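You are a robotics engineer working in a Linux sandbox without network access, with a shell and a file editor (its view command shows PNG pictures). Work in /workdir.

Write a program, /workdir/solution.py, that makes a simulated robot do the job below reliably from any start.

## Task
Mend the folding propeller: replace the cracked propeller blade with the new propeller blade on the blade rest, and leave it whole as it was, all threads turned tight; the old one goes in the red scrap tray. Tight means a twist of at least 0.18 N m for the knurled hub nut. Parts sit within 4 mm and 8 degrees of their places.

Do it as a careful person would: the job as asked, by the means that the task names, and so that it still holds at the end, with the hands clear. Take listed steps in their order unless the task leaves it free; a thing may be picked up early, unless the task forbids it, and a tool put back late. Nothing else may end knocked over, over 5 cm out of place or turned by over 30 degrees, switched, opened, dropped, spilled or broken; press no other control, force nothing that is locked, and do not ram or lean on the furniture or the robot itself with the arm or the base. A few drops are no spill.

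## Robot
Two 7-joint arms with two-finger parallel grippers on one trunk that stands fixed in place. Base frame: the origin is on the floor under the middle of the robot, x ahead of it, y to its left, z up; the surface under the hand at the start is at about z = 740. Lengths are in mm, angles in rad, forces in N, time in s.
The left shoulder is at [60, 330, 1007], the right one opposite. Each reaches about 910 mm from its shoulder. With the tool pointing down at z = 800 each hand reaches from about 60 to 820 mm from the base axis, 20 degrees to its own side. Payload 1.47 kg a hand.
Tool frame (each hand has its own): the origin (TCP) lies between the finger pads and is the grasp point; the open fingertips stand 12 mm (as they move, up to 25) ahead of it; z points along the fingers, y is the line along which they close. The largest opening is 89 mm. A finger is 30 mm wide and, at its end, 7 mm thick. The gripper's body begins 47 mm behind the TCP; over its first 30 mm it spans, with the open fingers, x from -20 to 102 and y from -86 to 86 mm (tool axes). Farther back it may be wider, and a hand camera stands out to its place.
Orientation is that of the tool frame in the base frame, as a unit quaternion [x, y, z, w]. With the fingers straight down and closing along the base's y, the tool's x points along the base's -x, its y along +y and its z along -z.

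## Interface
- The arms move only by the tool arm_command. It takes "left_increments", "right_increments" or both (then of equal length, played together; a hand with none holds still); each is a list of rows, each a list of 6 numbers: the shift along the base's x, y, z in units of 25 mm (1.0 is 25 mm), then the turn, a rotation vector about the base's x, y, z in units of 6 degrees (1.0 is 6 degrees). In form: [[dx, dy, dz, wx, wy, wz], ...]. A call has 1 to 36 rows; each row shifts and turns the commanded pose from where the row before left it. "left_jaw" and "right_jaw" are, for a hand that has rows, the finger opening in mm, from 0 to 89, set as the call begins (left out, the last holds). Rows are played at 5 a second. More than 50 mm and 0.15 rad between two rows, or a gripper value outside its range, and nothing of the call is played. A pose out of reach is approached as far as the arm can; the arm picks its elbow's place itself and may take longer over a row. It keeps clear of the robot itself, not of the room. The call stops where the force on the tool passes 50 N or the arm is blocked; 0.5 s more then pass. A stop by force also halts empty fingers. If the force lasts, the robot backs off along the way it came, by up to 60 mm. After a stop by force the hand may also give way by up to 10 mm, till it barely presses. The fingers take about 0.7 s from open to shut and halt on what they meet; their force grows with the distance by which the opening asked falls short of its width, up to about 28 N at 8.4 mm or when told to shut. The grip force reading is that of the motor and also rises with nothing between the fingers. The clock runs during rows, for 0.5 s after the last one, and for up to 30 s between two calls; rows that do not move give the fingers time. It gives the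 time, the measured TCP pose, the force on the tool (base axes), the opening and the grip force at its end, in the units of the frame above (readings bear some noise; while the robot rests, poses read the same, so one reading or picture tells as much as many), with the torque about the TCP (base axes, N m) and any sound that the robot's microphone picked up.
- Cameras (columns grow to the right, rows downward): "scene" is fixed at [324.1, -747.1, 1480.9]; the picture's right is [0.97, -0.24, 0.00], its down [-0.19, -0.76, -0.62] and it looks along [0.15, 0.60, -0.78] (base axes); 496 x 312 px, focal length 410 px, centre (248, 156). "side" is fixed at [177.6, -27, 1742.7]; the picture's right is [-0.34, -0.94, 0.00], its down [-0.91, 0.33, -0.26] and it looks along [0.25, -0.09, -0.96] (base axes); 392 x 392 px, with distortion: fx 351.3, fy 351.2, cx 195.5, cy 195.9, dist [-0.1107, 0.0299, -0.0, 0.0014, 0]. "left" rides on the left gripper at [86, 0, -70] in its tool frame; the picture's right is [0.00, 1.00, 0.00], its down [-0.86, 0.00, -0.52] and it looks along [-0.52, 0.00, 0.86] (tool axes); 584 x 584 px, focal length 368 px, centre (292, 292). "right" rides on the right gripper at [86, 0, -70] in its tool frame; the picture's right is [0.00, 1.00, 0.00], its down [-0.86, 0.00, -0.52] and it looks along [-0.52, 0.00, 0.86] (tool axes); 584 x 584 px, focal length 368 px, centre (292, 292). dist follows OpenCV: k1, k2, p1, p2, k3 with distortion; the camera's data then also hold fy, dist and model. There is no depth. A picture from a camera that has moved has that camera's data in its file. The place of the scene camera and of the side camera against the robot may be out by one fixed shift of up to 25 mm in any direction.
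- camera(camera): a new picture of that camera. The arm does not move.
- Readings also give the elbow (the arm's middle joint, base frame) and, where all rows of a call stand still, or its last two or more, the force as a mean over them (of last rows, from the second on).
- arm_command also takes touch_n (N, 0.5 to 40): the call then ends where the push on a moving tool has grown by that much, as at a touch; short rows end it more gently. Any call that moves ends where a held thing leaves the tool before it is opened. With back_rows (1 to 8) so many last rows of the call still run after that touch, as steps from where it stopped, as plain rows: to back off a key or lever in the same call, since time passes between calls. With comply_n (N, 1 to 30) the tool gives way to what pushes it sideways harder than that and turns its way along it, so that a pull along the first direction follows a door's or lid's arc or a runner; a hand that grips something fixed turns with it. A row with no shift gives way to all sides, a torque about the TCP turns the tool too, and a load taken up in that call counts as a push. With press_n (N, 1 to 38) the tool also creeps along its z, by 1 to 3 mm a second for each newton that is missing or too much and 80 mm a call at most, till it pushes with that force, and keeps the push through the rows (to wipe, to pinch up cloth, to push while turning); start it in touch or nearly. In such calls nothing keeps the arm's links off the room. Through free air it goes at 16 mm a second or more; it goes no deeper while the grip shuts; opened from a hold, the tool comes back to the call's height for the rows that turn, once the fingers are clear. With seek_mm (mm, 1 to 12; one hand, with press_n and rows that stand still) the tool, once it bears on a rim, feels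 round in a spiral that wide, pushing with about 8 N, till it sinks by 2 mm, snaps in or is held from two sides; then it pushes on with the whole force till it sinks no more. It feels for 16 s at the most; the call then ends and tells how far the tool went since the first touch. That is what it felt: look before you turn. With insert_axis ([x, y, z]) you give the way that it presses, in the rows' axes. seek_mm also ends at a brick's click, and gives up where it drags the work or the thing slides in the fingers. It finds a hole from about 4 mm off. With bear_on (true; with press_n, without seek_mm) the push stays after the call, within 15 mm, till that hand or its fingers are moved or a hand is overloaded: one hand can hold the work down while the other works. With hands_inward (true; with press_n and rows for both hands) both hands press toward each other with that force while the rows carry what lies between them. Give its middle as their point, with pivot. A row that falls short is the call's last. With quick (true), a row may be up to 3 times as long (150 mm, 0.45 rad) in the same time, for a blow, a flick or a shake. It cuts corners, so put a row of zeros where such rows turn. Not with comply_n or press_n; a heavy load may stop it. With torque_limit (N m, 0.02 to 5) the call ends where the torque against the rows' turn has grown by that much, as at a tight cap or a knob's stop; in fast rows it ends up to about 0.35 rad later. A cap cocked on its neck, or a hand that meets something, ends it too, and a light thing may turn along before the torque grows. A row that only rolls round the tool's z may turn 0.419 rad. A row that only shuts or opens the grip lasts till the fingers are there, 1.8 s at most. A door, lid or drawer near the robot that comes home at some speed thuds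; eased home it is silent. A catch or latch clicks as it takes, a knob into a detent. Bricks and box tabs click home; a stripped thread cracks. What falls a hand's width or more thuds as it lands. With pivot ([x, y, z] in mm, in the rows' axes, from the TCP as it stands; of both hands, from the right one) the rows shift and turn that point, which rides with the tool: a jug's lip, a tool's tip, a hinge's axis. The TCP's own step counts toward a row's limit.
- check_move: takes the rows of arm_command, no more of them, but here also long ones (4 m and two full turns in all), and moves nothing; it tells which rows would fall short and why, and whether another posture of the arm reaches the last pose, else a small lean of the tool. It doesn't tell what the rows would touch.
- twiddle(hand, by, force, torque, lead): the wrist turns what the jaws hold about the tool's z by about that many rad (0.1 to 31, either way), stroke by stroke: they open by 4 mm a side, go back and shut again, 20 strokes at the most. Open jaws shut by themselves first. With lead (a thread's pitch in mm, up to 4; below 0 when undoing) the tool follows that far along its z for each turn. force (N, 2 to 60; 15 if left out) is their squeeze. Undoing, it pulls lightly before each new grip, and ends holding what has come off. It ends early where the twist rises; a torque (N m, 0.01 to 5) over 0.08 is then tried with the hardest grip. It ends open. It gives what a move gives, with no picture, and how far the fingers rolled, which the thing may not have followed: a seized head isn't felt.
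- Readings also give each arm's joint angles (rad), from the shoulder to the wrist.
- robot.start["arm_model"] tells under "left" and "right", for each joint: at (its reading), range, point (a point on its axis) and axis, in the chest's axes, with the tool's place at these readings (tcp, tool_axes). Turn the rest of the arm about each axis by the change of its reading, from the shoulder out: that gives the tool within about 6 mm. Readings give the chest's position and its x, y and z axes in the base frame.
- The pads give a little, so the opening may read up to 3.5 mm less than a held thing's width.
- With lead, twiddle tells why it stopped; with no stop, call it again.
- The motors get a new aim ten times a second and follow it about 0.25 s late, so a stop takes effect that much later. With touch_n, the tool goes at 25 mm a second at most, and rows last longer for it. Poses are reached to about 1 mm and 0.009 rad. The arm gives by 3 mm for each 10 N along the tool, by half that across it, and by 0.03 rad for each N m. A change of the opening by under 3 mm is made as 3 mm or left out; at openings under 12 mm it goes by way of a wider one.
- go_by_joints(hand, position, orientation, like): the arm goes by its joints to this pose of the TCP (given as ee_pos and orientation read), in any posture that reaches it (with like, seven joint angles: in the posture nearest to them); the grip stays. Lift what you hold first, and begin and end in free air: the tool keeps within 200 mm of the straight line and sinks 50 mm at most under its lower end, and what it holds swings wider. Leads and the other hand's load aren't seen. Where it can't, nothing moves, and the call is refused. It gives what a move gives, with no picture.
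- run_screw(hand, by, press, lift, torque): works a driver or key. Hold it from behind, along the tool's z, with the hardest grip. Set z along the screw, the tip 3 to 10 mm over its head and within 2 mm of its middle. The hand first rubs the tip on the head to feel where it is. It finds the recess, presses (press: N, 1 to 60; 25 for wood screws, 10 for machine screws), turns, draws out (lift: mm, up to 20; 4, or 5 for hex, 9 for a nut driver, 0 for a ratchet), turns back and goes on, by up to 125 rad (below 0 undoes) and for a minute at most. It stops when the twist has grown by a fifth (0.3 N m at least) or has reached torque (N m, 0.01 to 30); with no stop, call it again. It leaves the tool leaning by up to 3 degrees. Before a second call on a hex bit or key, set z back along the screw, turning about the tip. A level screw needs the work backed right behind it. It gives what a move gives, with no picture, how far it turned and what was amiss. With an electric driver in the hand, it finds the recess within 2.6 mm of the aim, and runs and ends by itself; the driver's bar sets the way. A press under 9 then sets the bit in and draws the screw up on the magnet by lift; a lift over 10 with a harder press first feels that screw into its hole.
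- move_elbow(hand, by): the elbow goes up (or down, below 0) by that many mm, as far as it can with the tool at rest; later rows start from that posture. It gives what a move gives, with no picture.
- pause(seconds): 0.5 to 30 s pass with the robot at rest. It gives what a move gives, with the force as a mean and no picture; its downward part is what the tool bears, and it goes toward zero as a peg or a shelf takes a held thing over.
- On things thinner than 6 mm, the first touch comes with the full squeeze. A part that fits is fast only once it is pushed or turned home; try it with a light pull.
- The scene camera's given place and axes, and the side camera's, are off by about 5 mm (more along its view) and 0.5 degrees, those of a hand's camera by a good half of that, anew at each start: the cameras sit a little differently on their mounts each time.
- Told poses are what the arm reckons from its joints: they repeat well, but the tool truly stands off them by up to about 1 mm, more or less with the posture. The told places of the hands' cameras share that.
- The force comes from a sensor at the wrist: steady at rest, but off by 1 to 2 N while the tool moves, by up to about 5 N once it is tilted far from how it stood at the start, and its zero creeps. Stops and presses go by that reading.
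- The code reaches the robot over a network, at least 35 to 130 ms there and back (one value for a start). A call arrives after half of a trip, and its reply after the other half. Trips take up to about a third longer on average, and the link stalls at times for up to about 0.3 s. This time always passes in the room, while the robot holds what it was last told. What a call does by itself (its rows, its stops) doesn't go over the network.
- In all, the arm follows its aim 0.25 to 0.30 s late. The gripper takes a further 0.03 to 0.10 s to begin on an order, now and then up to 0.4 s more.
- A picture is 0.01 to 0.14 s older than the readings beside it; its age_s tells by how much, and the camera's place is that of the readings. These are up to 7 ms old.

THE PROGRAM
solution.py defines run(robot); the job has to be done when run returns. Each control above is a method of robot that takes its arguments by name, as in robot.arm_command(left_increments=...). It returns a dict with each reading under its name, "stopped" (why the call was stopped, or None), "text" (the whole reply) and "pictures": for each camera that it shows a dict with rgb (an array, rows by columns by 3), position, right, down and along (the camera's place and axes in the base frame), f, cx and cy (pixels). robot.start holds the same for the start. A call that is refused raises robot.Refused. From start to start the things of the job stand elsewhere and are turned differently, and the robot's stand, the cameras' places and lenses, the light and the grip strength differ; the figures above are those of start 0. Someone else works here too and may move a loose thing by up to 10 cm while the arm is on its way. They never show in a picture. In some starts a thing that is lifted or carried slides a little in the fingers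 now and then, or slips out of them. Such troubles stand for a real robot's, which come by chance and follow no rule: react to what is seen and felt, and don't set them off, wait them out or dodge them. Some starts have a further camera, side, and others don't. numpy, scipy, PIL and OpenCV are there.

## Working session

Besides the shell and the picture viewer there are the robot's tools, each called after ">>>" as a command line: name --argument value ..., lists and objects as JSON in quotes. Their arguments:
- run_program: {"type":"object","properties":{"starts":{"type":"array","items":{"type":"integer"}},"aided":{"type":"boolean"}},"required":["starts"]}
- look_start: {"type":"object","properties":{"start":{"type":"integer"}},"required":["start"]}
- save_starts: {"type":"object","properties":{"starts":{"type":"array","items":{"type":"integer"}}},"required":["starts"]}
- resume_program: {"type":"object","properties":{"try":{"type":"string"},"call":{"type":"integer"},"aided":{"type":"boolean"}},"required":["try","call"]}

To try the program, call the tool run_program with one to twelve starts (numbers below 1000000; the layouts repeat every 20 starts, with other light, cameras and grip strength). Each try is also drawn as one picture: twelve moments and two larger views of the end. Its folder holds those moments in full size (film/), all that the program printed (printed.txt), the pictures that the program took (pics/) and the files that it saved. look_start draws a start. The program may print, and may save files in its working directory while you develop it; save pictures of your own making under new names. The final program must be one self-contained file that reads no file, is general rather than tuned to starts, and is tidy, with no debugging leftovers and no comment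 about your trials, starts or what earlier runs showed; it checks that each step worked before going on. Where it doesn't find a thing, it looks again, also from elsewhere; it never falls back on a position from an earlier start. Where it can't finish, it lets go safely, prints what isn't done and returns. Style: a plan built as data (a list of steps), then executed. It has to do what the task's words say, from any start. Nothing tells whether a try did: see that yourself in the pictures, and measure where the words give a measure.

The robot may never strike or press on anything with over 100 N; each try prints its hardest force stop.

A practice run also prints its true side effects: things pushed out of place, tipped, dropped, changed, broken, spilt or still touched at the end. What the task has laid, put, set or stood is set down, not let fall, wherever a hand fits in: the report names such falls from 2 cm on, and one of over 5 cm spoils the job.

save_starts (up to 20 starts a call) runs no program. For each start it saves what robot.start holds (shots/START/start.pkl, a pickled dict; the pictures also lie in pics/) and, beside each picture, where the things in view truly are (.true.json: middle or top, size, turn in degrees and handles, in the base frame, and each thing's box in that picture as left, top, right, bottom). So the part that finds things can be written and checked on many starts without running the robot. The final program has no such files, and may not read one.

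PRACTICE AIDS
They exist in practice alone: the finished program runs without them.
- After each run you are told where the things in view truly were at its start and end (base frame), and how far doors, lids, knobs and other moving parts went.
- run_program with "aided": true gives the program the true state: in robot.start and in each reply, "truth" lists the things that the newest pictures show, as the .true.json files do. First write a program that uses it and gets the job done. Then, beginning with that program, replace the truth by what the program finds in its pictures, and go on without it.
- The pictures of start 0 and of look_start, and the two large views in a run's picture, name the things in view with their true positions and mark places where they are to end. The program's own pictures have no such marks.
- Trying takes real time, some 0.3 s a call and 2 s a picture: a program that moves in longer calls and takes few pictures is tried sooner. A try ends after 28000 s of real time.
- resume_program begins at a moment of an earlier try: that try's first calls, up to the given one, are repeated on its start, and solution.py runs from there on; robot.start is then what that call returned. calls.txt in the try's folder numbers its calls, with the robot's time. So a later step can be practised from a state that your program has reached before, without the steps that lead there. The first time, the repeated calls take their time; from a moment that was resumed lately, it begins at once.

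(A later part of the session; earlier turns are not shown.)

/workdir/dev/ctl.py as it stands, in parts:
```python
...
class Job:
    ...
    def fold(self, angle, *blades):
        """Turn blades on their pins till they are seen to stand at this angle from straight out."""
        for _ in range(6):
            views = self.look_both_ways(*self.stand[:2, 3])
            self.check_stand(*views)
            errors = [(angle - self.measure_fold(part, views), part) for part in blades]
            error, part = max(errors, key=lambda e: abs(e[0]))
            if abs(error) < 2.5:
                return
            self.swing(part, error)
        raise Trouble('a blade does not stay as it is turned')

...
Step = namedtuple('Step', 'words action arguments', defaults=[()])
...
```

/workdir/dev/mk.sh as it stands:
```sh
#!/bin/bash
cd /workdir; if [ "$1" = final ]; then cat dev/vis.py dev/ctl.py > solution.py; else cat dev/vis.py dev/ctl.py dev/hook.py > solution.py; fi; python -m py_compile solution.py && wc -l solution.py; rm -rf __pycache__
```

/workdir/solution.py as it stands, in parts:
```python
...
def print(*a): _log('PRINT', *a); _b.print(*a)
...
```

>>> run_program --starts '[121,113,106,107]' --aided true

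```text
start 121: the program ran to its end; ended at 1140 s after 404 calls; force stops 0; side effects: none; picture: runs/045_start121/film.png
truly, at the start (base frame, mm): motor stand middle [540.0, -175.0, 795.0], turned -70.0 degrees; propeller blade middle [334.0, -400.0, 751.0], turned -89.0 degrees; propeller blade middle [504.0, -75.0, 804.0], turned 110.0 degrees; blade clamp middle [540.0, -175.0, 817.0], turned -70.0 degrees; spinner cap middle [540.0, -175.0, 842.0], turned -70.0 degrees; cracked propeller blade middle [576.0, -275.0, 804.0], turned -70.0 degrees; red scrap tray top [316.0, 225.0, 744.0], turned -85.0 degrees; red scrap tray middle [316.0, 225.0, 755.0], turned -85.0 degrees; blade rest middle [369.0, -362.0, 751.0], turned -103.0 degrees
truly, at the end (base frame, mm): motor stand middle [540.0, -175.0, 795.0], turned -70.0 degrees; propeller blade middle [574.0, -276.0, 804.0], turned -71.0 degrees; propeller blade middle [503.0, -75.0, 804.0], turned 110.0 degrees; blade clamp middle [540.0, -175.0, 817.0], turned -71.0 degrees; spinner cap middle [540.0, -175.0, 842.0], turned -71.0 degrees; cracked propeller blade middle [317.0, 214.0, 748.0], turned -85.0 degrees; red scrap tray top [316.0, 225.0, 744.0], turned -85.0 degrees; leaflet middle [768.0, -102.0, 873.0], turned -88.0 degrees; blade rest middle [365.0, -364.0, 751.0], turned -104.0 degrees
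The propeller is mended, and the cracked blade is in the scrap tray.

start 113: the program ran to its end; ended at 1271 s after 445 calls; force stops 0; side effects: none; picture: runs/045_start113/film.png
truly, at the start (base frame, mm): motor stand middle [425.0, -21.0, 795.0], turned -92.0 degrees; propeller blade middle [244.0, -334.0, 750.0], turned -121.0 degrees; propeller blade middle [428.0, 86.0, 804.0], turned 88.0 degrees; blade clamp middle [425.0, -21.0, 817.0], turned -92.0 degrees; spinner cap middle [425.0, -21.0, 842.0], turned -92.0 degrees; cracked propeller blade middle [422.0, -127.0, 804.0], turned -92.0 degrees; red scrap tray top [284.0, 134.0, 744.0], turned -87.0 degrees; red scrap tray middle [284.0, 134.0, 755.0], turned -87.0 degrees; leaflet middle [739.0, -193.0, 873.0], turned -85.0 degrees; blade rest middle [268.0, -425.0, 751.0], turned -95.0 degrees; chequered cloth middle [738.0, 169.0, 768.0], its own corners [[625.0, 227.0, 747.0], [640.0, 149.0, 743.0], [801.0, 46.0, 749.0], [891.0, 163.0, 756.0]], 20% lying open; top plate middle [532.0, 495.0, 764.0], turned -90.0 degrees
truly, at the end (base frame, mm): motor stand middle [425.0, -21.0, 795.0], turned -92.0 degrees; propeller blade middle [421.0, -127.0, 804.0], turned -93.0 degrees; propeller blade middle [426.0, 85.0, 804.0], turned 90.0 degrees; blade clamp middle [425.0, -20.0, 817.0], turned -92.0 degrees; spinner cap middle [425.0, -21.0, 842.0], turned -115.0 degrees; cracked propeller blade middle [284.0, 133.0, 748.0], turned -87.0 degrees; red scrap tray top [284.0, 134.0, 744.0], turned -87.0 degrees; red scrap tray middle [284.0, 134.0, 755.0], turned -87.0 degrees; leaflet middle [739.0, -193.0, 873.0], turned -85.0 degrees; chequered cloth middle [738.0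, 169.0, 768.0], its own corners [[625.0, 227.0, 747.0], [640.0, 149.0, 743.0], [801.0, 46.0, 749.0], [891.0, 163.0, 756.0]], 20% lying open
While trying to pull off the spinner cap: the spinner cap slipped out of the fingers.
While trying to undo the hub nut: the hub nut is not to be made out in the fingers.
While trying to put the new blade on its pin: the new blade slipped out of the fingers.
The propeller is mended, and the cracked blade is in the scrap tray.

start 106: the program ran to its end; ended at 1123 s after 384 calls; force stops 0; side effects: none; picture: runs/045_start106/film.png
truly, at the start (base frame, mm): motor stand middle [598.0, -174.0, 795.0], turned -103.0 degrees; propeller blade middle [348.0, -337.0, 744.0], turned -120.0 degrees; propeller blade middle [622.0, -70.0, 804.0], turned 77.0 degrees; blade clamp middle [598.0, -174.0, 817.0], turned -103.0 degrees; spinner cap middle [598.0, -174.0, 842.0], turned -103.0 degrees; cracked propeller blade middle [574.0, -277.0, 804.0], turned -103.0 degrees; red scrap tray top [388.0, 74.0, 744.0], turned -90.0 degrees; red scrap tray middle [388.0, 74.0, 755.0], turned -90.0 degrees; blade rest middle [400.0, -463.0, 751.0], turned -115.0 degrees
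truly, at the end (base frame, mm): motor stand middle [598.0, -174.0, 795.0], turned -103.0 degrees; propeller blade middle [574.0, -277.0, 804.0], turned -103.0 degrees; propeller blade middle [622.0, -71.0, 804.0], turned 77.0 degrees; blade clamp middle [597.0, -174.0, 817.0], turned -104.0 degrees; spinner cap middle [598.0, -174.0, 842.0], turned -103.0 degrees; cracked propeller blade middle [389.0, 72.0, 748.0], turned -89.0 degrees; red scrap tray top [388.0, 74.0, 744.0], turned -90.0 degrees; leaflet middle [817.0, -291.0, 873.0], turned -96.0 degrees; red scrap tray middle [388.0, 74.0, 755.0], turned -90.0 degrees; blade rest middle [400.0, -463.0, 751.0], turned -115.0 degrees
The propeller is mended, and the cracked blade is in the scrap tray.

start 107: the program ran to its end; ended at 1111 s after 395 calls; force stops 0; side effects: none; picture: runs/045_start107/film.png
truly, at the start (base frame, mm): motor stand middle [384.0, -132.0, 795.0], turned -103.0 degrees; propeller blade middle [407.0, -381.0, 753.0], turned -92.0 degrees; propeller blade middle [408.0, -29.0, 804.0], turned 77.0 degrees; blade clamp middle [384.0, -132.0, 817.0], turned -103.0 degrees; spinner cap middle [384.0, -132.0, 842.0], turned -103.0 degrees; cracked propeller blade middle [359.0, -236.0, 804.0], turned -103.0 degrees; red scrap tray top [392.0, 135.0, 744.0], turned -70.0 degrees; red scrap tray middle [392.0, 135.0, 755.0], turned -70.0 degrees; blade rest middle [406.0, -386.0, 751.0], turned -92.0 degrees
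truly, at the end (base frame, mm): motor stand middle [384.0, -133.0, 795.0], turned -103.0 degrees; propeller blade middle [360.0, -236.0, 804.0], turned -102.0 degrees; propeller blade middle [409.0, -29.0, 804.0], turned 76.0 degrees; blade clamp middle [383.0, -132.0, 817.0], turned -103.0 degrees; spinner cap middle [384.0, -133.0, 842.0], turned -96.0 degrees; cracked propeller blade middle [382.0, 141.0, 748.0], turned -74.0 degrees; red scrap tray top [392.0, 135.0, 744.0], turned -70.0 degrees; blade rest middle [407.0, -386.0, 751.0], turned -93.0 degrees; red scrap tray middle [392.0, 135.0, 755.0], turned -70.0 degrees
The propeller is mended, and the cracked blade is in the scrap tray.
```

```bash
cd /workdir; for s in 121 113 106 107; do echo "=== $s"; grep -E '^== [a-zA-Z]|FOLD|PRINT' runs/045_start$s/log.txt | grep -v '== done' | awk '/^==/{printf "\n%s: ", substr($0,4,22); next} /FOLD/{printf "%s %s(%s) ", $2,$4,$8; next} {printf "[%s] ", $0}' | grep '(' ; done; grep -h 'move<swing' runs/045_start*/log.txt | grep -c stopped;  grep -h 'move<swing' runs/045_start121/log.txt | head -8 | cut -c1-150
```

```text
=== 121
TEST fold old: cracked -0.0(0.92) cracked 44.4(0.92) cracked 49.4(0.94) 
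put the cracked blade : cracked 49.4(0.93) cracked -0.3(0.93) 
TEST fold new: new 0.4(0.77) new 39.7(0.73) 
TEST fold other: other 0.7(0.78) other -19.0(0.77) 
set both blades straig: new 39.7(0.75) other -19.0(0.76) new -0.2(0.94) other -19.0(0.77) new -0.2(0.94) other 0.9(0.92) 
TEST fold new: new -0.1(0.94) new -30.3(0.94) 
TEST fold other: other 1.1(0.89) other 8.8(0.8) 
see that both blades a: new -30.4(0.93) other 8.8(0.79) new -0.9(0.94) other 8.7(0.8) new -0.8(0.94) other 0.8(0.89) 
=== 113
TEST fold old: cracked 0.1(0.76) cracked 50.1(0.73) 
put the cracked blade : cracked 50.1(0.73) cracked -0.5(0.75) 
TEST fold new: new -0.2(0.77) new 39.8(0.76) 
TEST fold other: other 0.1(0.79) other -18.5(0.76) 
set both blades straig: new 39.7(0.76) other -18.2(0.94) new -0.1(0.77) other -18.5(0.76) new -0.0(0.76) other 1.1(0.77) 
TEST fold new: new -0.1(0.94) new -30.3(0.94) 
TEST fold other: other 1.6(0.95) other 8.6(0.95) 
see that both blades a: new -30.4(0.94) other 8.6(0.96) new -0.9(0.94) other 7.7(0.95) new -0.8(0.94) other 2.0(0.96) 
=== 106
TEST fold old: cracked 0.1(0.72) cracked 51.1(0.71) 
put the cracked blade : cracked 51.1(0.67) cracked 0.6(0.9) 
TEST fold new: new 0.8(0.9) new 40.8(0.77) 
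TEST fold other: other 0.0(0.95) other -20.3(0.74) 
set both blades straig: new 40.3(0.94) other -20.3(0.74) new 0.8(0.73) other -20.4(0.74) new 0.9(0.74) other -1.0(0.77) 
TEST fold new: new 0.8(0.94) new -30.0(0.93) 
TEST fold other: other -0.5(0.95) other 7.5(0.94) 
see that both blades a: new -30.1(0.93) other 7.5(0.94) new 0.2(0.94) other 7.4(0.95) new 0.3(0.94) other -0.2(0.95) 
=== 107
TEST fold old: cracked 0.1(0.77) cracked 50.6(0.72) 
put the cracked blade : cracked 50.5(0.74) cracked 0.9(0.76) 
TEST fold new: new 0.1(0.77) new 40.2(0.76) 
TEST fold other: other 0.1(0.64) other -21.2(0.77) 
set both blades straig: new 40.3(0.76) other -21.2(0.77) new 1.0(0.77) other -21.3(0.77) new 1.1(0.77) other -1.1(0.65) 
TEST fold new: new 1.0(0.94) new -29.4(0.9) 
TEST fold other: other -0.4(0.9) other 7.3(0.86) 
see that both blades a: new -29.4(0.9) other 7.4(0.87) new 0.8(0.93) other 6.8(0.89) new 1.1(0.93) other -0.4(0.92) 
0
102 move<swing<fold                              t=387 [ 585.9 -270.7  809.7    0.     0.2  118.2] F=[0.2, 0.4, -0.4] w=34.4 j3=0.7 j7=85  
103 move<swing<fold                              t=388 [ 595.9 -265.   809.2    0.1   -0.1  126.7] F=[-0.1, 0.2, -0.4] w=34.4 j3=0.7 j7=78  
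104 move<swing<fold                              t=390 [ 604.5 -257.5  809.7    0.1   -0.1  135.2] F=[0.0, 0.3, -0.4] w=34.4 j3=0.7 j7=71  
105 move<swing<fold                              t=391 [ 612.8 -248.4  810.     0.    -0.1  143.4] F=[0.1, 0.3, -0.7] w=34.4 j3=0.7 j7=64  
106 move<swing<fold                              t=392 [ 618.  -238.1  810.2   -0.1   -0.   152.3] F=[-0.3, 0.0, -0.3] w=34.4 j3=0.7 j7=57  
107 move<swing<fold                              t=394 [ 623.5 -227.5  811.3   -0.     0.1  160.7] F=[0.0, -0.2, -0.2] w=34.4 j3=0.8 j7=50  
118 move<swing<fold                              t=419 [ 623.7 -226.5  809.9    0.     0.   160.5] F=[-0.2, -0.6, 0.2] w=33.7 j3=0.6 j7=46  
137 move<swing<fold<clear_eye                    t=463 [ 615.8 -242.5  811.7   -0.2   -0.1  -31.1] F=[0.6, 0.0, -0.4] w=34.0 j3=0.9 j7=-115  
```

```bash
cd /workdir; dev/mk.sh final; awk 'length>120{print FILENAME": "FNR}' solution.py; python -m pyflakes solution.py 2>&1 | head; python - <<'EOF'
import re,ast
s=open('/workdir/solution.py').read()
t=ast.parse(s)
names={n.name for n in ast.walk(t) if isinstance(n,(ast.FunctionDef,ast.ClassDef))}|{x.id for n in t.body if isinstance(n,ast.Assign) for tt in n.targets for x in ast.walk(tt) if isinstance(x,ast.Name)}
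print([n for n in names if len(re.findall(r'\b'+n+r'\b',s))<2])
EOF
cp solution.py dev/solution_046.py; cp dev/ctl.py dev/ctl_046.py; cp dev/vis.py dev/vis_046.py
```

```text
1444 solution.py
python3.13: No module named pyflakes
['run', '__post_init__']
```

>>> run_program --starts '[134,135,136,137,138,139,140,141,142,143,144,145]'

```text
start 134: the program ran to its end; ended at 1067 s after 358 calls; force stops 0; side effects: none; picture: runs/046_start134/film.png
truly, at the start (base frame, mm): motor stand middle [464.0, -1.0, 795.0], turned -72.0 degrees; propeller blade middle [455.0, -322.0, 753.0], turned -70.0 degrees; propeller blade middle [431.0, 100.0, 804.0], turned 108.0 degrees; blade clamp middle [464.0, -1.0, 817.0], turned -72.0 degrees; spinner cap middle [464.0, -1.0, 842.0], turned -72.0 degrees; cracked propeller blade middle [498.0, -102.0, 804.0], turned -72.0 degrees; red scrap tray top [440.0, 228.0, 744.0], turned -90.0 degrees; blade rest middle [456.0, -327.0, 751.0], turned -70.0 degrees; red scrap tray middle [440.0, 228.0, 755.0], turned -90.0 degrees
truly, at the end (base frame, mm): motor stand middle [464.0, -1.0, 795.0], turned -72.0 degrees; propeller blade middle [500.0, -101.0, 804.0], turned -70.0 degrees; propeller blade middle [431.0, 100.0, 804.0], turned 108.0 degrees; blade clamp middle [464.0, -1.0, 817.0], turned -72.0 degrees; spinner cap middle [464.0, -1.0, 842.0], turned -78.0 degrees; cracked propeller blade middle [435.0, 239.0, 748.0], turned 94.0 degrees; red scrap tray top [440.0, 228.0, 744.0], turned -90.0 degrees; red scrap tray middle [440.0, 228.0, 755.0], turned -90.0 degrees; blade rest middle [456.0, -327.0, 751.0], turned -70.0 degrees
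While trying to lift off the blade clamp: the blade clamp slipped out of the fingers.
The propeller is mended, and the cracked blade is in the scrap tray.

start 135: the program ran to its end; ended at 743 s after 224 calls; force stops 0; side effects: none; picture: runs/046_start135/film.png
truly, at the start (base frame, mm): motor stand middle [507.0, -107.0, 795.0], turned -83.0 degrees; propeller blade middle [277.0, -327.0, 753.0], turned -74.0 degrees; propeller blade middle [494.0, -1.0, 804.0], turned 96.0 degrees; blade clamp middle [506.0, -107.0, 817.0], turned -83.0 degrees; spinner cap middle [507.0, -107.0, 842.0], turned -83.0 degrees; cracked propeller blade middle [519.0, -213.0, 804.0], turned -84.0 degrees; red scrap tray top [284.0, 202.0, 744.0], turned -74.0 degrees; red scrap tray middle [284.0, 202.0, 755.0], turned -74.0 degrees; blade rest middle [278.0, -333.0, 751.0], turned -75.0 degrees; chequered cloth middle [738.0, 269.0, 768.0], its own corners [[625.0, 327.0, 747.0], [640.0, 249.0, 743.0], [801.0, 146.0, 749.0], [891.0, 263.0, 756.0]], 20% lying open; leaflet middle [734.0, -148.0, 873.0], turned -77.0 degrees
truly, at the end (base frame, mm): motor stand middle [506.0, -107.0, 795.0], turned -83.0 degrees; propeller blade middle [519.0, -213.0, 804.0], turned -83.0 degrees; propeller blade middle [495.0, -2.0, 804.0], turned 96.0 degrees; blade clamp middle [507.0, -107.0, 817.0], turned -83.0 degrees; spinner cap middle [506.0, -107.0, 842.0], turned -83.0 degrees; cracked propeller blade middle [285.0, 202.0, 748.0], turned -74.0 degrees; red scrap tray top [284.0, 202.0, 744.0], turned -74.0 degrees; leaflet middle [734.0, -148.0, 873.0], turned -77.0 degrees; blade rest middle [278.0, -333.0, 751.0], turned -75.0 degrees
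The propeller is mended, and the cracked blade is in the scrap tray.

start 136: the program ran to its end; ended at 796 s after 236 calls; force stops 0; side effects: none; picture: runs/046_start136/film.png
truly, at the start (base frame, mm): motor stand middle [301.0, -32.0, 795.0], turned -86.0 degrees; propeller blade middle [306.0, -333.0, 753.0], turned -55.0 degrees; propeller blade middle [293.0, 74.0, 804.0], turned 94.0 degrees; blade clamp middle [301.0, -32.0, 817.0], turned -86.0 degrees; spinner cap middle [301.0, -32.0, 842.0], turned -86.0 degrees; cracked propeller blade middle [309.0, -138.0, 804.0], turned -86.0 degrees; red scrap tray top [272.0, 200.0, 744.0], turned -87.0 degrees; red scrap tray middle [272.0, 200.0, 755.0], turned -87.0 degrees; leaflet middle [691.0, -152.0, 873.0], turned -95.0 degrees; blade rest middle [308.0, -338.0, 751.0], turned -56.0 degrees; chequered cloth middle [738.0, 269.0, 768.0], its own corners [[625.0, 327.0, 747.0], [640.0, 249.0, 743.0], [801.0, 146.0, 749.0], [891.0, 263.0, 756.0]], 20% lying open
truly, at the end (base frame, mm): motor stand middle [299.0, -35.0, 795.0], turned -86.0 degrees; propeller blade middle [307.0, -141.0, 804.0], turned -86.0 degrees; propeller blade middle [291.0, 71.0, 804.0], turned 94.0 degrees; blade clamp middle [299.0, -35.0, 817.0], turned -86.0 degrees; spinner cap middle [299.0, -35.0, 842.0], turned -86.0 degrees; cracked propeller blade middle [261.0, 207.0, 748.0], turned -94.0 degrees; red scrap tray top [272.0, 200.0, 744.0], turned -87.0 degrees; red scrap tray middle [272.0, 200.0, 755.0], turned -87.0 degrees; blade rest middle [308.0, -338.0, 751.0], turned -56.0 degrees; leaflet middle [691.0, -152.0, 873.0], turned -95.0 degrees
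The propeller is mended, and the cracked blade is in the scrap tray.

start 137: the program ran to its end; ended at 761 s after 223 calls; force stops 0; side effects: none; picture: runs/046_start137/film.png
truly, at the start (base frame, mm): motor stand middle [495.0, 53.0, 795.0], turned -90.0 degrees; propeller blade middle [296.0, -372.0, 753.0], turned -63.0 degrees; propeller blade middle [496.0, 159.0, 804.0], turned 90.0 degrees; blade clamp middle [495.0, 53.0, 817.0], turned -90.0 degrees; spinner cap middle [495.0, 53.0, 842.0], turned -90.0 degrees; cracked propeller blade middle [495.0, -54.0, 804.0], turned -90.0 degrees; red scrap tray top [265.0, 173.0, 744.0], turned -86.0 degrees; red scrap tray middle [265.0, 173.0, 755.0], turned -86.0 degrees; leaflet middle [741.0, -102.0, 873.0], turned -79.0 degrees
truly, at the end (base frame, mm): motor stand middle [495.0, 53.0, 795.0], turned -90.0 degrees; propeller blade middle [496.0, -53.0, 804.0], turned -90.0 degrees; propeller blade middle [495.0, 159.0, 804.0], turned 90.0 degrees; blade clamp middle [496.0, 53.0, 817.0], turned -90.0 degrees; spinner cap middle [495.0, 53.0, 842.0], turned -90.0 degrees; cracked propeller blade middle [266.0, 172.0, 748.0], turned -86.0 degrees; red scrap tray top [265.0, 173.0, 744.0], turned -86.0 degrees; leaflet middle [741.0, -102.0, 873.0], turned -79.0 degrees; red scrap tray middle [265.0, 173.0, 755.0], turned -86.0 degrees; chequered cloth middle [738.0, 269.0, 768.0], its own corners [[625.0, 327.0, 747.0], [640.0, 249.0, 743.0], [801.0, 145.0, 749.0], [891.0, 263.0, 756.0]], 20% lying open
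The propeller is mended, and the cracked blade is in the scrap tray.

start 138: the program ran to its end; ended at 753 s after 224 calls; force stops 0; side effects: none; picture: runs/046_start138/film.png
truly, at the start (base frame, mm): motor stand middle [440.0, -259.0, 795.0], turned -127.0 degrees; propeller blade middle [260.0, -317.0, 753.0], turned -96.0 degrees; propeller blade middle [504.0, -174.0, 804.0], turned 53.0 degrees; blade clamp middle [440.0, -259.0, 817.0], turned -127.0 degrees; spinner cap middle [440.0, -259.0, 842.0], turned -127.0 degrees; cracked propeller blade middle [375.0, -344.0, 804.0], turned -127.0 degrees; red scrap tray top [284.0, 216.0, 744.0], turned -96.0 degrees; leaflet middle [724.0, -108.0, 873.0], turned -93.0 degrees; blade rest middle [259.0, -323.0, 751.0], turned -96.0 degrees; red scrap tray middle [284.0, 216.0, 755.0], turned -96.0 degrees
truly, at the end (base frame, mm): motor stand middle [439.0, -260.0, 795.0], turned -127.0 degrees; propeller blade middle [376.0, -345.0, 804.0], turned -126.0 degrees; propeller blade middle [503.0, -174.0, 804.0], turned 53.0 degrees; blade clamp middle [440.0, -259.0, 817.0], turned -127.0 degrees; spinner cap middle [439.0, -260.0, 842.0], turned -127.0 degrees; cracked propeller blade middle [284.0, 214.0, 748.0], turned -95.0 degrees; red scrap tray top [284.0, 216.0, 744.0], turned -96.0 degrees; blade rest middle [259.0, -323.0, 751.0], turned -96.0 degrees; leaflet middle [724.0, -108.0, 873.0], turned -93.0 degrees
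The propeller is mended, and the cracked blade is in the scrap tray.

start 139: the program ran to its end; ended at 851 s after 280 calls; force stops 0; side effects: none; picture: runs/046_start139/film.png
truly, at the start (base frame, mm): motor stand middle [541.0, -138.0, 795.0], turned -84.0 degrees; propeller blade middle [470.0, -413.0, 753.0], turned -73.0 degrees; propeller blade middle [530.0, -32.0, 804.0], turned 96.0 degrees; blade clamp middle [541.0, -138.0, 817.0], turned -84.0 degrees; spinner cap middle [541.0, -138.0, 842.0], turned -84.0 degrees; cracked propeller blade middle [551.0, -244.0, 804.0], turned -84.0 degrees; red scrap tray top [436.0, 139.0, 744.0], turned -100.0 degrees; red scrap tray middle [436.0, 139.0, 755.0], turned -100.0 degrees; blade rest middle [471.0, -419.0, 751.0], turned -73.0 degrees
truly, at the end (base frame, mm): motor stand middle [541.0, -138.0, 795.0], turned -84.0 degrees; propeller blade middle [552.0, -244.0, 804.0], turned -84.0 degrees; propeller blade middle [530.0, -32.0, 804.0], turned 96.0 degrees; blade clamp middle [541.0, -138.0, 817.0], turned -85.0 degrees; spinner cap middle [541.0, -138.0, 842.0], turned -70.0 degrees; cracked propeller blade middle [435.0, 128.0, 748.0], turned -100.0 degrees; red scrap tray top [436.0, 139.0, 744.0], turned -100.0 degrees; leaflet middle [877.0, -210.0, 873.0], turned -102.0 degrees; blade rest middle [471.0, -419.0, 751.0], turned -72.0 degrees; red scrap tray middle [436.0, 139.0, 755.0], turned -100.0 degrees
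The propeller is mended, and the cracked blade is in the scrap tray.

start 140: the program ran to its end; ended at 783 s after 237 calls; force stops 0; side effects: none; picture: runs/046_start140/film.png
truly, at the start (base frame, mm): motor stand middle [456.0, -118.0, 795.0], turned -82.0 degrees; propeller blade middle [375.0, -393.0, 753.0], turned -88.0 degrees; propeller blade middle [441.0, -12.0, 804.0], turned 98.0 degrees; blade clamp middle [456.0, -118.0, 817.0], turned -82.0 degrees; spinner cap middle [456.0, -118.0, 842.0], turned -82.0 degrees; cracked propeller blade middle [470.0, -224.0, 804.0], turned -82.0 degrees; red scrap tray top [395.0, 152.0, 744.0], turned -78.0 degrees; red scrap tray middle [395.0, 152.0, 755.0], turned -78.0 degrees; blade rest middle [375.0, -398.0, 751.0], turned -88.0 degrees
truly, at the end (base frame, mm): motor stand middle [456.0, -118.0, 795.0], turned -82.0 degrees; propeller blade middle [470.0, -223.0, 804.0], turned -82.0 degrees; propeller blade middle [441.0, -13.0, 804.0], turned 98.0 degrees; blade clamp middle [456.0, -118.0, 817.0], turned -82.0 degrees; spinner cap middle [456.0, -118.0, 842.0], turned -82.0 degrees; cracked propeller blade middle [388.0, 149.0, 748.0], turned -82.0 degrees; red scrap tray top [395.0, 152.0, 744.0], turned -78.0 degrees; red scrap tray middle [395.0, 152.0, 755.0], turned -78.0 degrees; leaflet middle [780.0, -247.0, 873.0], turned -90.0 degrees; blade rest middle [374.0, -398.0, 751.0], turned -88.0 degrees
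The propeller is mended, and the cracked blade is in the scrap tray.

start 141: the program ran to its end; ended at 880 s after 273 calls; force stops 0; side effects: none; picture: runs/046_start141/film.png
truly, at the start (base frame, mm): motor stand middle [540.0, -175.0, 795.0], turned -70.0 degrees; propeller blade middle [334.0, -400.0, 751.0], turned -89.0 degrees; propeller blade middle [504.0, -75.0, 804.0], turned 110.0 degrees; blade clamp middle [540.0, -175.0, 817.0], turned -70.0 degrees; spinner cap middle [540.0, -175.0, 842.0], turned -70.0 degrees; cracked propeller blade middle [576.0, -275.0, 804.0], turned -70.0 degrees; red scrap tray top [316.0, 225.0, 744.0], turned -85.0 degrees; blade rest middle [369.0, -362.0, 751.0], turned -103.0 degrees; red scrap tray middle [316.0, 225.0, 755.0], turned -85.0 degrees; leaflet middle [756.0, -106.0, 873.0], turned -91.0 degrees
truly, at the end (base frame, mm): motor stand middle [540.0, -175.0, 795.0], turned -70.0 degrees; propeller blade middle [576.0, -275.0, 804.0], turned -70.0 degrees; propeller blade middle [505.0, -75.0, 804.0], turned 110.0 degrees; blade clamp middle [541.0, -175.0, 817.0], turned -71.0 degrees; spinner cap middle [540.0, -175.0, 842.0], turned -71.0 degrees; cracked propeller blade middle [316.0, 222.0, 748.0], turned -86.0 degrees; red scrap tray top [316.0, 225.0, 744.0], turned -85.0 degrees; leaflet middle [756.0, -106.0, 873.0], turned -91.0 degrees; blade rest middle [364.0, -364.0, 751.0], turned -104.0 degrees
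While trying to put the cracked blade in the scrap tray: the cracked blade slipped out of the fingers.
While trying to put the blade clamp back: the blade clamp slipped out of the fingers.
The propeller is mended, and the cracked blade is in the scrap tray.

start 142: the program ran to its end; ended at 756 s after 221 calls; force stops 0; side effects: none; picture: runs/046_start142/film.png
truly, at the start (base frame, mm): motor stand middle [343.0, -52.0, 795.0], turned -106.0 degrees; propeller blade middle [330.0, -268.0, 753.0], turned -99.0 degrees; propeller blade middle [372.0, 51.0, 804.0], turned 74.0 degrees; blade clamp middle [343.0, -52.0, 817.0], turned -106.0 degrees; spinner cap middle [343.0, -52.0, 842.0], turned -106.0 degrees; cracked propeller blade middle [314.0, -154.0, 804.0], turned -106.0 degrees; red scrap tray top [347.0, 217.0, 744.0], turned -80.0 degrees; blade rest middle [328.0, -274.0, 751.0], turned -99.0 degrees; red scrap tray middle [347.0, 217.0, 755.0], turned -80.0 degrees; leaflet middle [761.0, -41.0, 873.0], turned -95.0 degrees
truly, at the end (base frame, mm): motor stand middle [343.0, -52.0, 795.0], turned -106.0 degrees; propeller blade middle [314.0, -154.0, 804.0], turned -106.0 degrees; propeller blade middle [372.0, 50.0, 804.0], turned 75.0 degrees; blade clamp middle [343.0, -52.0, 817.0], turned -106.0 degrees; spinner cap middle [343.0, -52.0, 842.0], turned -105.0 degrees; cracked propeller blade middle [346.0, 225.0, 748.0], turned -80.0 degrees; red scrap tray top [347.0, 217.0, 744.0], turned -80.0 degrees; blade rest middle [328.0, -274.0, 751.0], turned -99.0 degrees; red scrap tray middle [347.0, 217.0, 755.0], turned -80.0 degrees; leaflet middle [761.0, -41.0, 873.0], turned -95.0 degrees
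The propeller is mended, and the cracked blade is in the scrap tray.

start 143: the program ran to its end; ended at 768 s after 223 calls; force stops 0; side effects: none; picture: runs/046_start143/film.png
truly, at the start (base frame, mm): motor stand middle [414.0, -231.0, 795.0], turned -87.0 degrees; propeller blade middle [406.0, -477.0, 753.0], turned -116.0 degrees; propeller blade middle [409.0, -124.0, 804.0], turned 93.0 degrees; blade clamp middle [414.0, -231.0, 817.0], turned -87.0 degrees; spinner cap middle [414.0, -231.0, 842.0], turned -87.0 degrees; cracked propeller blade middle [419.0, -337.0, 804.0], turned -87.0 degrees; red scrap tray top [362.0, 43.0, 744.0], turned -87.0 degrees; red scrap tray middle [362.0, 43.0, 755.0], turned -87.0 degrees; blade rest middle [403.0, -482.0, 751.0], turned -116.0 degrees
truly, at the end (base frame, mm): motor stand middle [414.0, -231.0, 795.0], turned -87.0 degrees; propeller blade middle [419.0, -337.0, 804.0], turned -87.0 degrees; propeller blade middle [409.0, -125.0, 804.0], turned 93.0 degrees; blade clamp middle [414.0, -231.0, 817.0], turned -87.0 degrees; spinner cap middle [414.0, -231.0, 842.0], turned -87.0 degrees; cracked propeller blade middle [363.0, 42.0, 748.0], turned -87.0 degrees; red scrap tray top [362.0, 43.0, 744.0], turned -87.0 degrees; blade rest middle [403.0, -482.0, 751.0], turned -116.0 degrees; red scrap tray middle [362.0, 43.0, 755.0], turned -87.0 degrees; leaflet middle [787.0, -345.0, 873.0], turned -96.0 degrees
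The propeller is mended, and the cracked blade is in the scrap tray.

start 144: the program ran to its end; ended at 744 s after 222 calls; force stops 0; side effects: none; picture: runs/046_start144/film.png
truly, at the start (base frame, mm): motor stand middle [334.0, -205.0, 795.0], turned -100.0 degrees; propeller blade middle [291.0, -423.0, 753.0], turned -61.0 degrees; propeller blade middle [353.0, -100.0, 804.0], turned 80.0 degrees; blade clamp middle [334.0, -205.0, 817.0], turned -100.0 degrees; spinner cap middle [334.0, -205.0, 842.0], turned -100.0 degrees; cracked propeller blade middle [315.0, -310.0, 804.0], turned -100.0 degrees; red scrap tray top [286.0, 44.0, 744.0], turned -97.0 degrees; blade rest middle [293.0, -428.0, 751.0], turned -61.0 degrees; red scrap tray middle [286.0, 44.0, 755.0], turned -97.0 degrees; leaflet middle [700.0, -228.0, 873.0], turned -110.0 degrees; orange t-shirt middle [704.0, -658.0, 786.0], its own corners (two of the hem, then the upper outer ends) [[803.0, -701.0, 742.0], [771.0, -683.0, 741.0], [801.0, -619.0, 770.0], [800.0, -633.0, 744.0]], the middle of its top edge [645.0, -637.0, 819.0], 12% lying open
truly, at the end (base frame, mm): motor stand middle [334.0, -205.0, 795.0], turned -100.0 degrees; propeller blade middle [315.0, -310.0, 804.0], turned -100.0 degrees; propeller blade middle [353.0, -101.0, 804.0], turned 80.0 degrees; blade clamp middle [334.0, -205.0, 817.0], turned -101.0 degrees; spinner cap middle [334.0, -205.0, 842.0], turned -100.0 degrees; cracked propeller blade middle [287.0, 42.0, 748.0], turned -97.0 degrees; red scrap tray top [286.0, 44.0, 744.0], turned -97.0 degrees; blade rest middle [293.0, -428.0, 751.0], turned -62.0 degrees; red scrap tray middle [286.0, 44.0, 755.0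], turned -97.0 degrees; leaflet middle [700.0, -228.0, 873.0], turned -110.0 degrees
The propeller is mended, and the cracked blade is in the scrap tray.

start 145: the program ran to its end; ended at 789 s after 237 calls; force stops 0; side effects: none; picture: runs/046_start145/film.png
truly, at the start (base frame, mm): motor stand middle [506.0, -180.0, 795.0], turned -89.0 degrees; propeller blade middle [276.0, -357.0, 753.0], turned -106.0 degrees; propeller blade middle [504.0, -74.0, 804.0], turned 91.0 degrees; blade clamp middle [506.0, -180.0, 817.0], turned -89.0 degrees; spinner cap middle [506.0, -180.0, 842.0], turned -89.0 degrees; cracked propeller blade middle [507.0, -287.0, 804.0], turned -89.0 degrees; red scrap tray top [273.0, 174.0, 744.0], turned -97.0 degrees; blade rest middle [274.0, -362.0, 751.0], turned -106.0 degrees; leaflet middle [739.0, -90.0, 873.0], turned -88.0 degrees; orange t-shirt middle [704.0, -558.0, 786.0], its own corners (two of the hem, then the upper outer ends) [[802.0, -601.0, 742.0], [770.0, -583.0, 741.0], [801.0, -519.0, 770.0], [800.0, -533.0, 744.0]], the middle of its top edge [645.0, -537.0, 819.0], 12% lying open; red scrap tray middle [273.0, 174.0, 755.0], turned -97.0 degrees; chequered cloth middle [738.0, 269.0, 768.0], its own corners [[625.0, 327.0, 747.0], [640.0, 249.0, 743.0], [801.0, 146.0, 749.0], [891.0, 263.0, 756.0]], 20% lying open
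truly, at the end (base frame, mm): motor stand middle [506.0, -180.0, 795.0], turned -89.0 degrees; propeller blade middle [507.0, -287.0, 804.0], turned -89.0 degrees; propeller blade middle [505.0, -74.0, 804.0], turned 90.0 degrees; blade clamp middle [506.0, -181.0, 817.0], turned -90.0 degrees; spinner cap middle [506.0, -180.0, 842.0], turned -89.0 degrees; cracked propeller blade middle [274.0, 172.0, 748.0], turned -97.0 degrees; red scrap tray top [273.0, 174.0, 744.0], turned -97.0 degrees; leaflet middle [739.0, -90.0, 873.0], turned -88.0 degrees; blade rest middle [274.0, -362.0, 751.0], turned -107.0 degrees
The propeller is mended, and the cracked blade is in the scrap tray.
```

View /workdir/runs/046_start134/film.png

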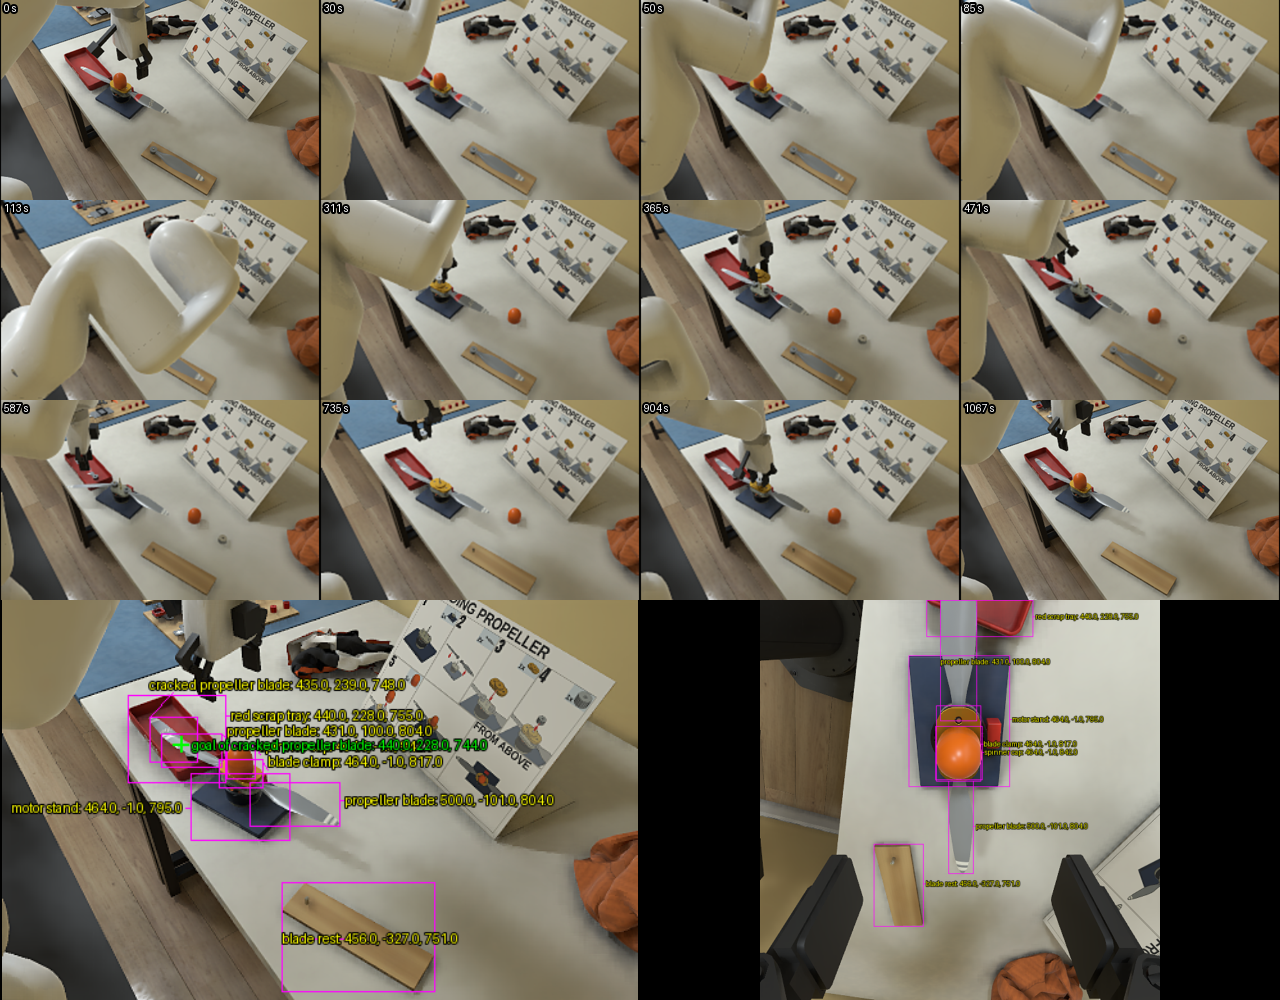

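```bash
cd /workdir; for d in runs/046_*; do echo "$d $(grep -c twiddle $d/calls.txt) $(grep twiddle $d/calls.txt | tail -1 | cut -c1-200)"; done
```

```text
runs/046_start134 6 282 930.8 s twiddle
runs/046_start135 6 196 694.8 s twiddle
runs/046_start136 6 208 743.7 s twiddle
runs/046_start137 6 195 709.3 s twiddle
runs/046_start138 6 196 703.1 s twiddle
runs/046_start139 6 210 735.1 s twiddle
runs/046_start140 6 209 732.6 s twiddle
runs/046_start141 6 245 830.4 s twiddle
runs/046_start142 6 194 711.8 s twiddle
runs/046_start143 6 195 716.1 s twiddle
runs/046_start144 6 194 695.9 s twiddle
runs/046_start145 6 209 738.4 s twiddle
```

```bash
cd /workdir; sed -i 's/if abs(error) < 2.5:/if abs(error) < 1.5:/' dev/ctl.py; grep -n 'abs(error) <' dev/ctl.py
cat > dev/foldhook.py <<'EOF'

ATTEMPTS = 2
_mp0 = make_plan
def make_plan(job):
    plan = _mp0(job); out = []
    for s in plan:
        out.append(s)
        if 'snap the spinner' in s.words: out += [Step('TEST fold new', job.fold, (12, job.new)), Step('TEST fold other', job.fold, (-3, job.other)), Step('TEST back', job.fold, (0, job.new, job.other))]
    return out
EOF
dev/mk.sh && cat dev/foldhook.py >> solution.py
```

```text
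824:            if abs(error) < 1.5:
1493 solution.py
```

>>> run_program --starts '[135,136]' --aided true

```text
start 135: the program ran to its end; ended at 842 s after 263 calls; force stops 0; side effects: none; picture: runs/047_start135/film.png
truly, at the start (base frame, mm): motor stand middle [507.0, -107.0, 795.0], turned -83.0 degrees; propeller blade middle [277.0, -327.0, 753.0], turned -74.0 degrees; propeller blade middle [494.0, -1.0, 804.0], turned 96.0 degrees; blade clamp middle [506.0, -107.0, 817.0], turned -83.0 degrees; spinner cap middle [507.0, -107.0, 842.0], turned -83.0 degrees; cracked propeller blade middle [519.0, -213.0, 804.0], turned -84.0 degrees; red scrap tray top [284.0, 202.0, 744.0], turned -74.0 degrees; red scrap tray middle [284.0, 202.0, 755.0], turned -74.0 degrees; blade rest middle [278.0, -333.0, 751.0], turned -75.0 degrees; chequered cloth middle [738.0, 269.0, 768.0], its own corners [[625.0, 327.0, 747.0], [640.0, 249.0, 743.0], [801.0, 146.0, 749.0], [891.0, 263.0, 756.0]], 20% lying open; leaflet middle [734.0, -148.0, 873.0], turned -77.0 degrees
truly, at the end (base frame, mm): motor stand middle [506.0, -107.0, 795.0], turned -84.0 degrees; propeller blade middle [522.0, -212.0, 804.0], turned -81.0 degrees; propeller blade middle [495.0, -2.0, 804.0], turned 96.0 degrees; blade clamp middle [507.0, -107.0, 817.0], turned -83.0 degrees; spinner cap middle [506.0, -107.0, 842.0], turned -84.0 degrees; cracked propeller blade middle [287.0, 191.0, 748.0], turned -75.0 degrees; red scrap tray top [284.0, 202.0, 744.0], turned -74.0 degrees; leaflet middle [734.0, -148.0, 873.0], turned -77.0 degrees; blade rest middle [278.0, -332.0, 751.0], turned -75.0 degrees; orange t-shirt middle [704.0, -558.0,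 786.0], its own corners (two of the hem, then the upper outer ends) [[802.0, -601.0, 742.0], [770.0, -583.0, 741.0], [801.0, -519.0, 770.0], [800.0, -533.0, 744.0]], the middle of its top edge [645.0, -537.0, 819.0], 12% lying open
While trying to TEST fold new: the hand was stopped (stopped in row 2 (right hand): the force on the tool changed by as much as was asked; the commanded pose now lies on the row's line, as far along as the tool got).
While trying to TEST fold new: the hand was stopped (stopped in row 2 (right hand): the force on the tool changed by as much as was asked; the commanded pose now lies on the row's line, as far along as the tool got).
Not done: TEST fold new; TEST fold other; TEST back.

start 136: the program ran to its end; ended at 812 s after 248 calls; force stops 0; side effects: none; picture: runs/047_start136/film.png
truly, at the start (base frame, mm): motor stand middle [301.0, -32.0, 795.0], turned -86.0 degrees; propeller blade middle [306.0, -333.0, 753.0], turned -55.0 degrees; propeller blade middle [293.0, 74.0, 804.0], turned 94.0 degrees; blade clamp middle [301.0, -32.0, 817.0], turned -86.0 degrees; spinner cap middle [301.0, -32.0, 842.0], turned -86.0 degrees; cracked propeller blade middle [309.0, -138.0, 804.0], turned -86.0 degrees; red scrap tray top [272.0, 200.0, 744.0], turned -87.0 degrees; red scrap tray middle [272.0, 200.0, 755.0], turned -87.0 degrees; leaflet middle [691.0, -152.0, 873.0], turned -95.0 degrees; blade rest middle [308.0, -338.0, 751.0], turned -56.0 degrees; chequered cloth middle [738.0, 269.0, 768.0], its own corners [[625.0, 327.0, 747.0], [640.0, 249.0, 743.0], [801.0, 146.0, 749.0], [891.0, 263.0, 756.0]], 20% lying open
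truly, at the end (base frame, mm): motor stand middle [301.0, -32.0, 795.0], turned -86.0 degrees; propeller blade middle [312.0, -138.0, 804.0], turned -84.0 degrees; propeller blade middle [292.0, 74.0, 804.0], turned 95.0 degrees; blade clamp middle [301.0, -32.0, 817.0], turned -85.0 degrees; spinner cap middle [301.0, -32.0, 842.0], turned -86.0 degrees; cracked propeller blade middle [266.0, 207.0, 748.0], turned -95.0 degrees; red scrap tray top [272.0, 200.0, 744.0], turned -87.0 degrees; blade rest middle [308.0, -338.0, 751.0], turned -56.0 degrees; leaflet middle [691.0, -152.0, 873.0], turned -95.0 degrees; red scrap tray middle [272.0, 200.0, 755.0], turned -87.0 degrees
While trying to TEST fold new: the hand was stopped (stopped in row 2 (right hand): the force on the tool changed by as much as was asked; the commanded pose now lies on the row's line, as far along as the tool got).
While trying to TEST fold new: the hand was stopped (stopped in row 2 (right hand): the force on the tool changed by as much as was asked; the commanded pose now lies on the row's line, as far along as the tool got).
Not done: TEST fold new; TEST fold other; TEST back.
```

```bash
cd /workdir; dev/mk.sh final; diff dev/solution_046.py solution.py; awk 'length>120{print FILENAME": "FNR}' solution.py; grep -n 'TEST\|_log\|open(\|pickle\|truth' solution.py; cp solution.py dev/solution_048.py; cp dev/ctl.py dev/ctl_048.py; cp dev/vis.py dev/vis_048.py
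```

```text
1444 solution.py
1340c1340
<             if abs(error) < 2.5:
---
>             if abs(error) < 1.5:
```

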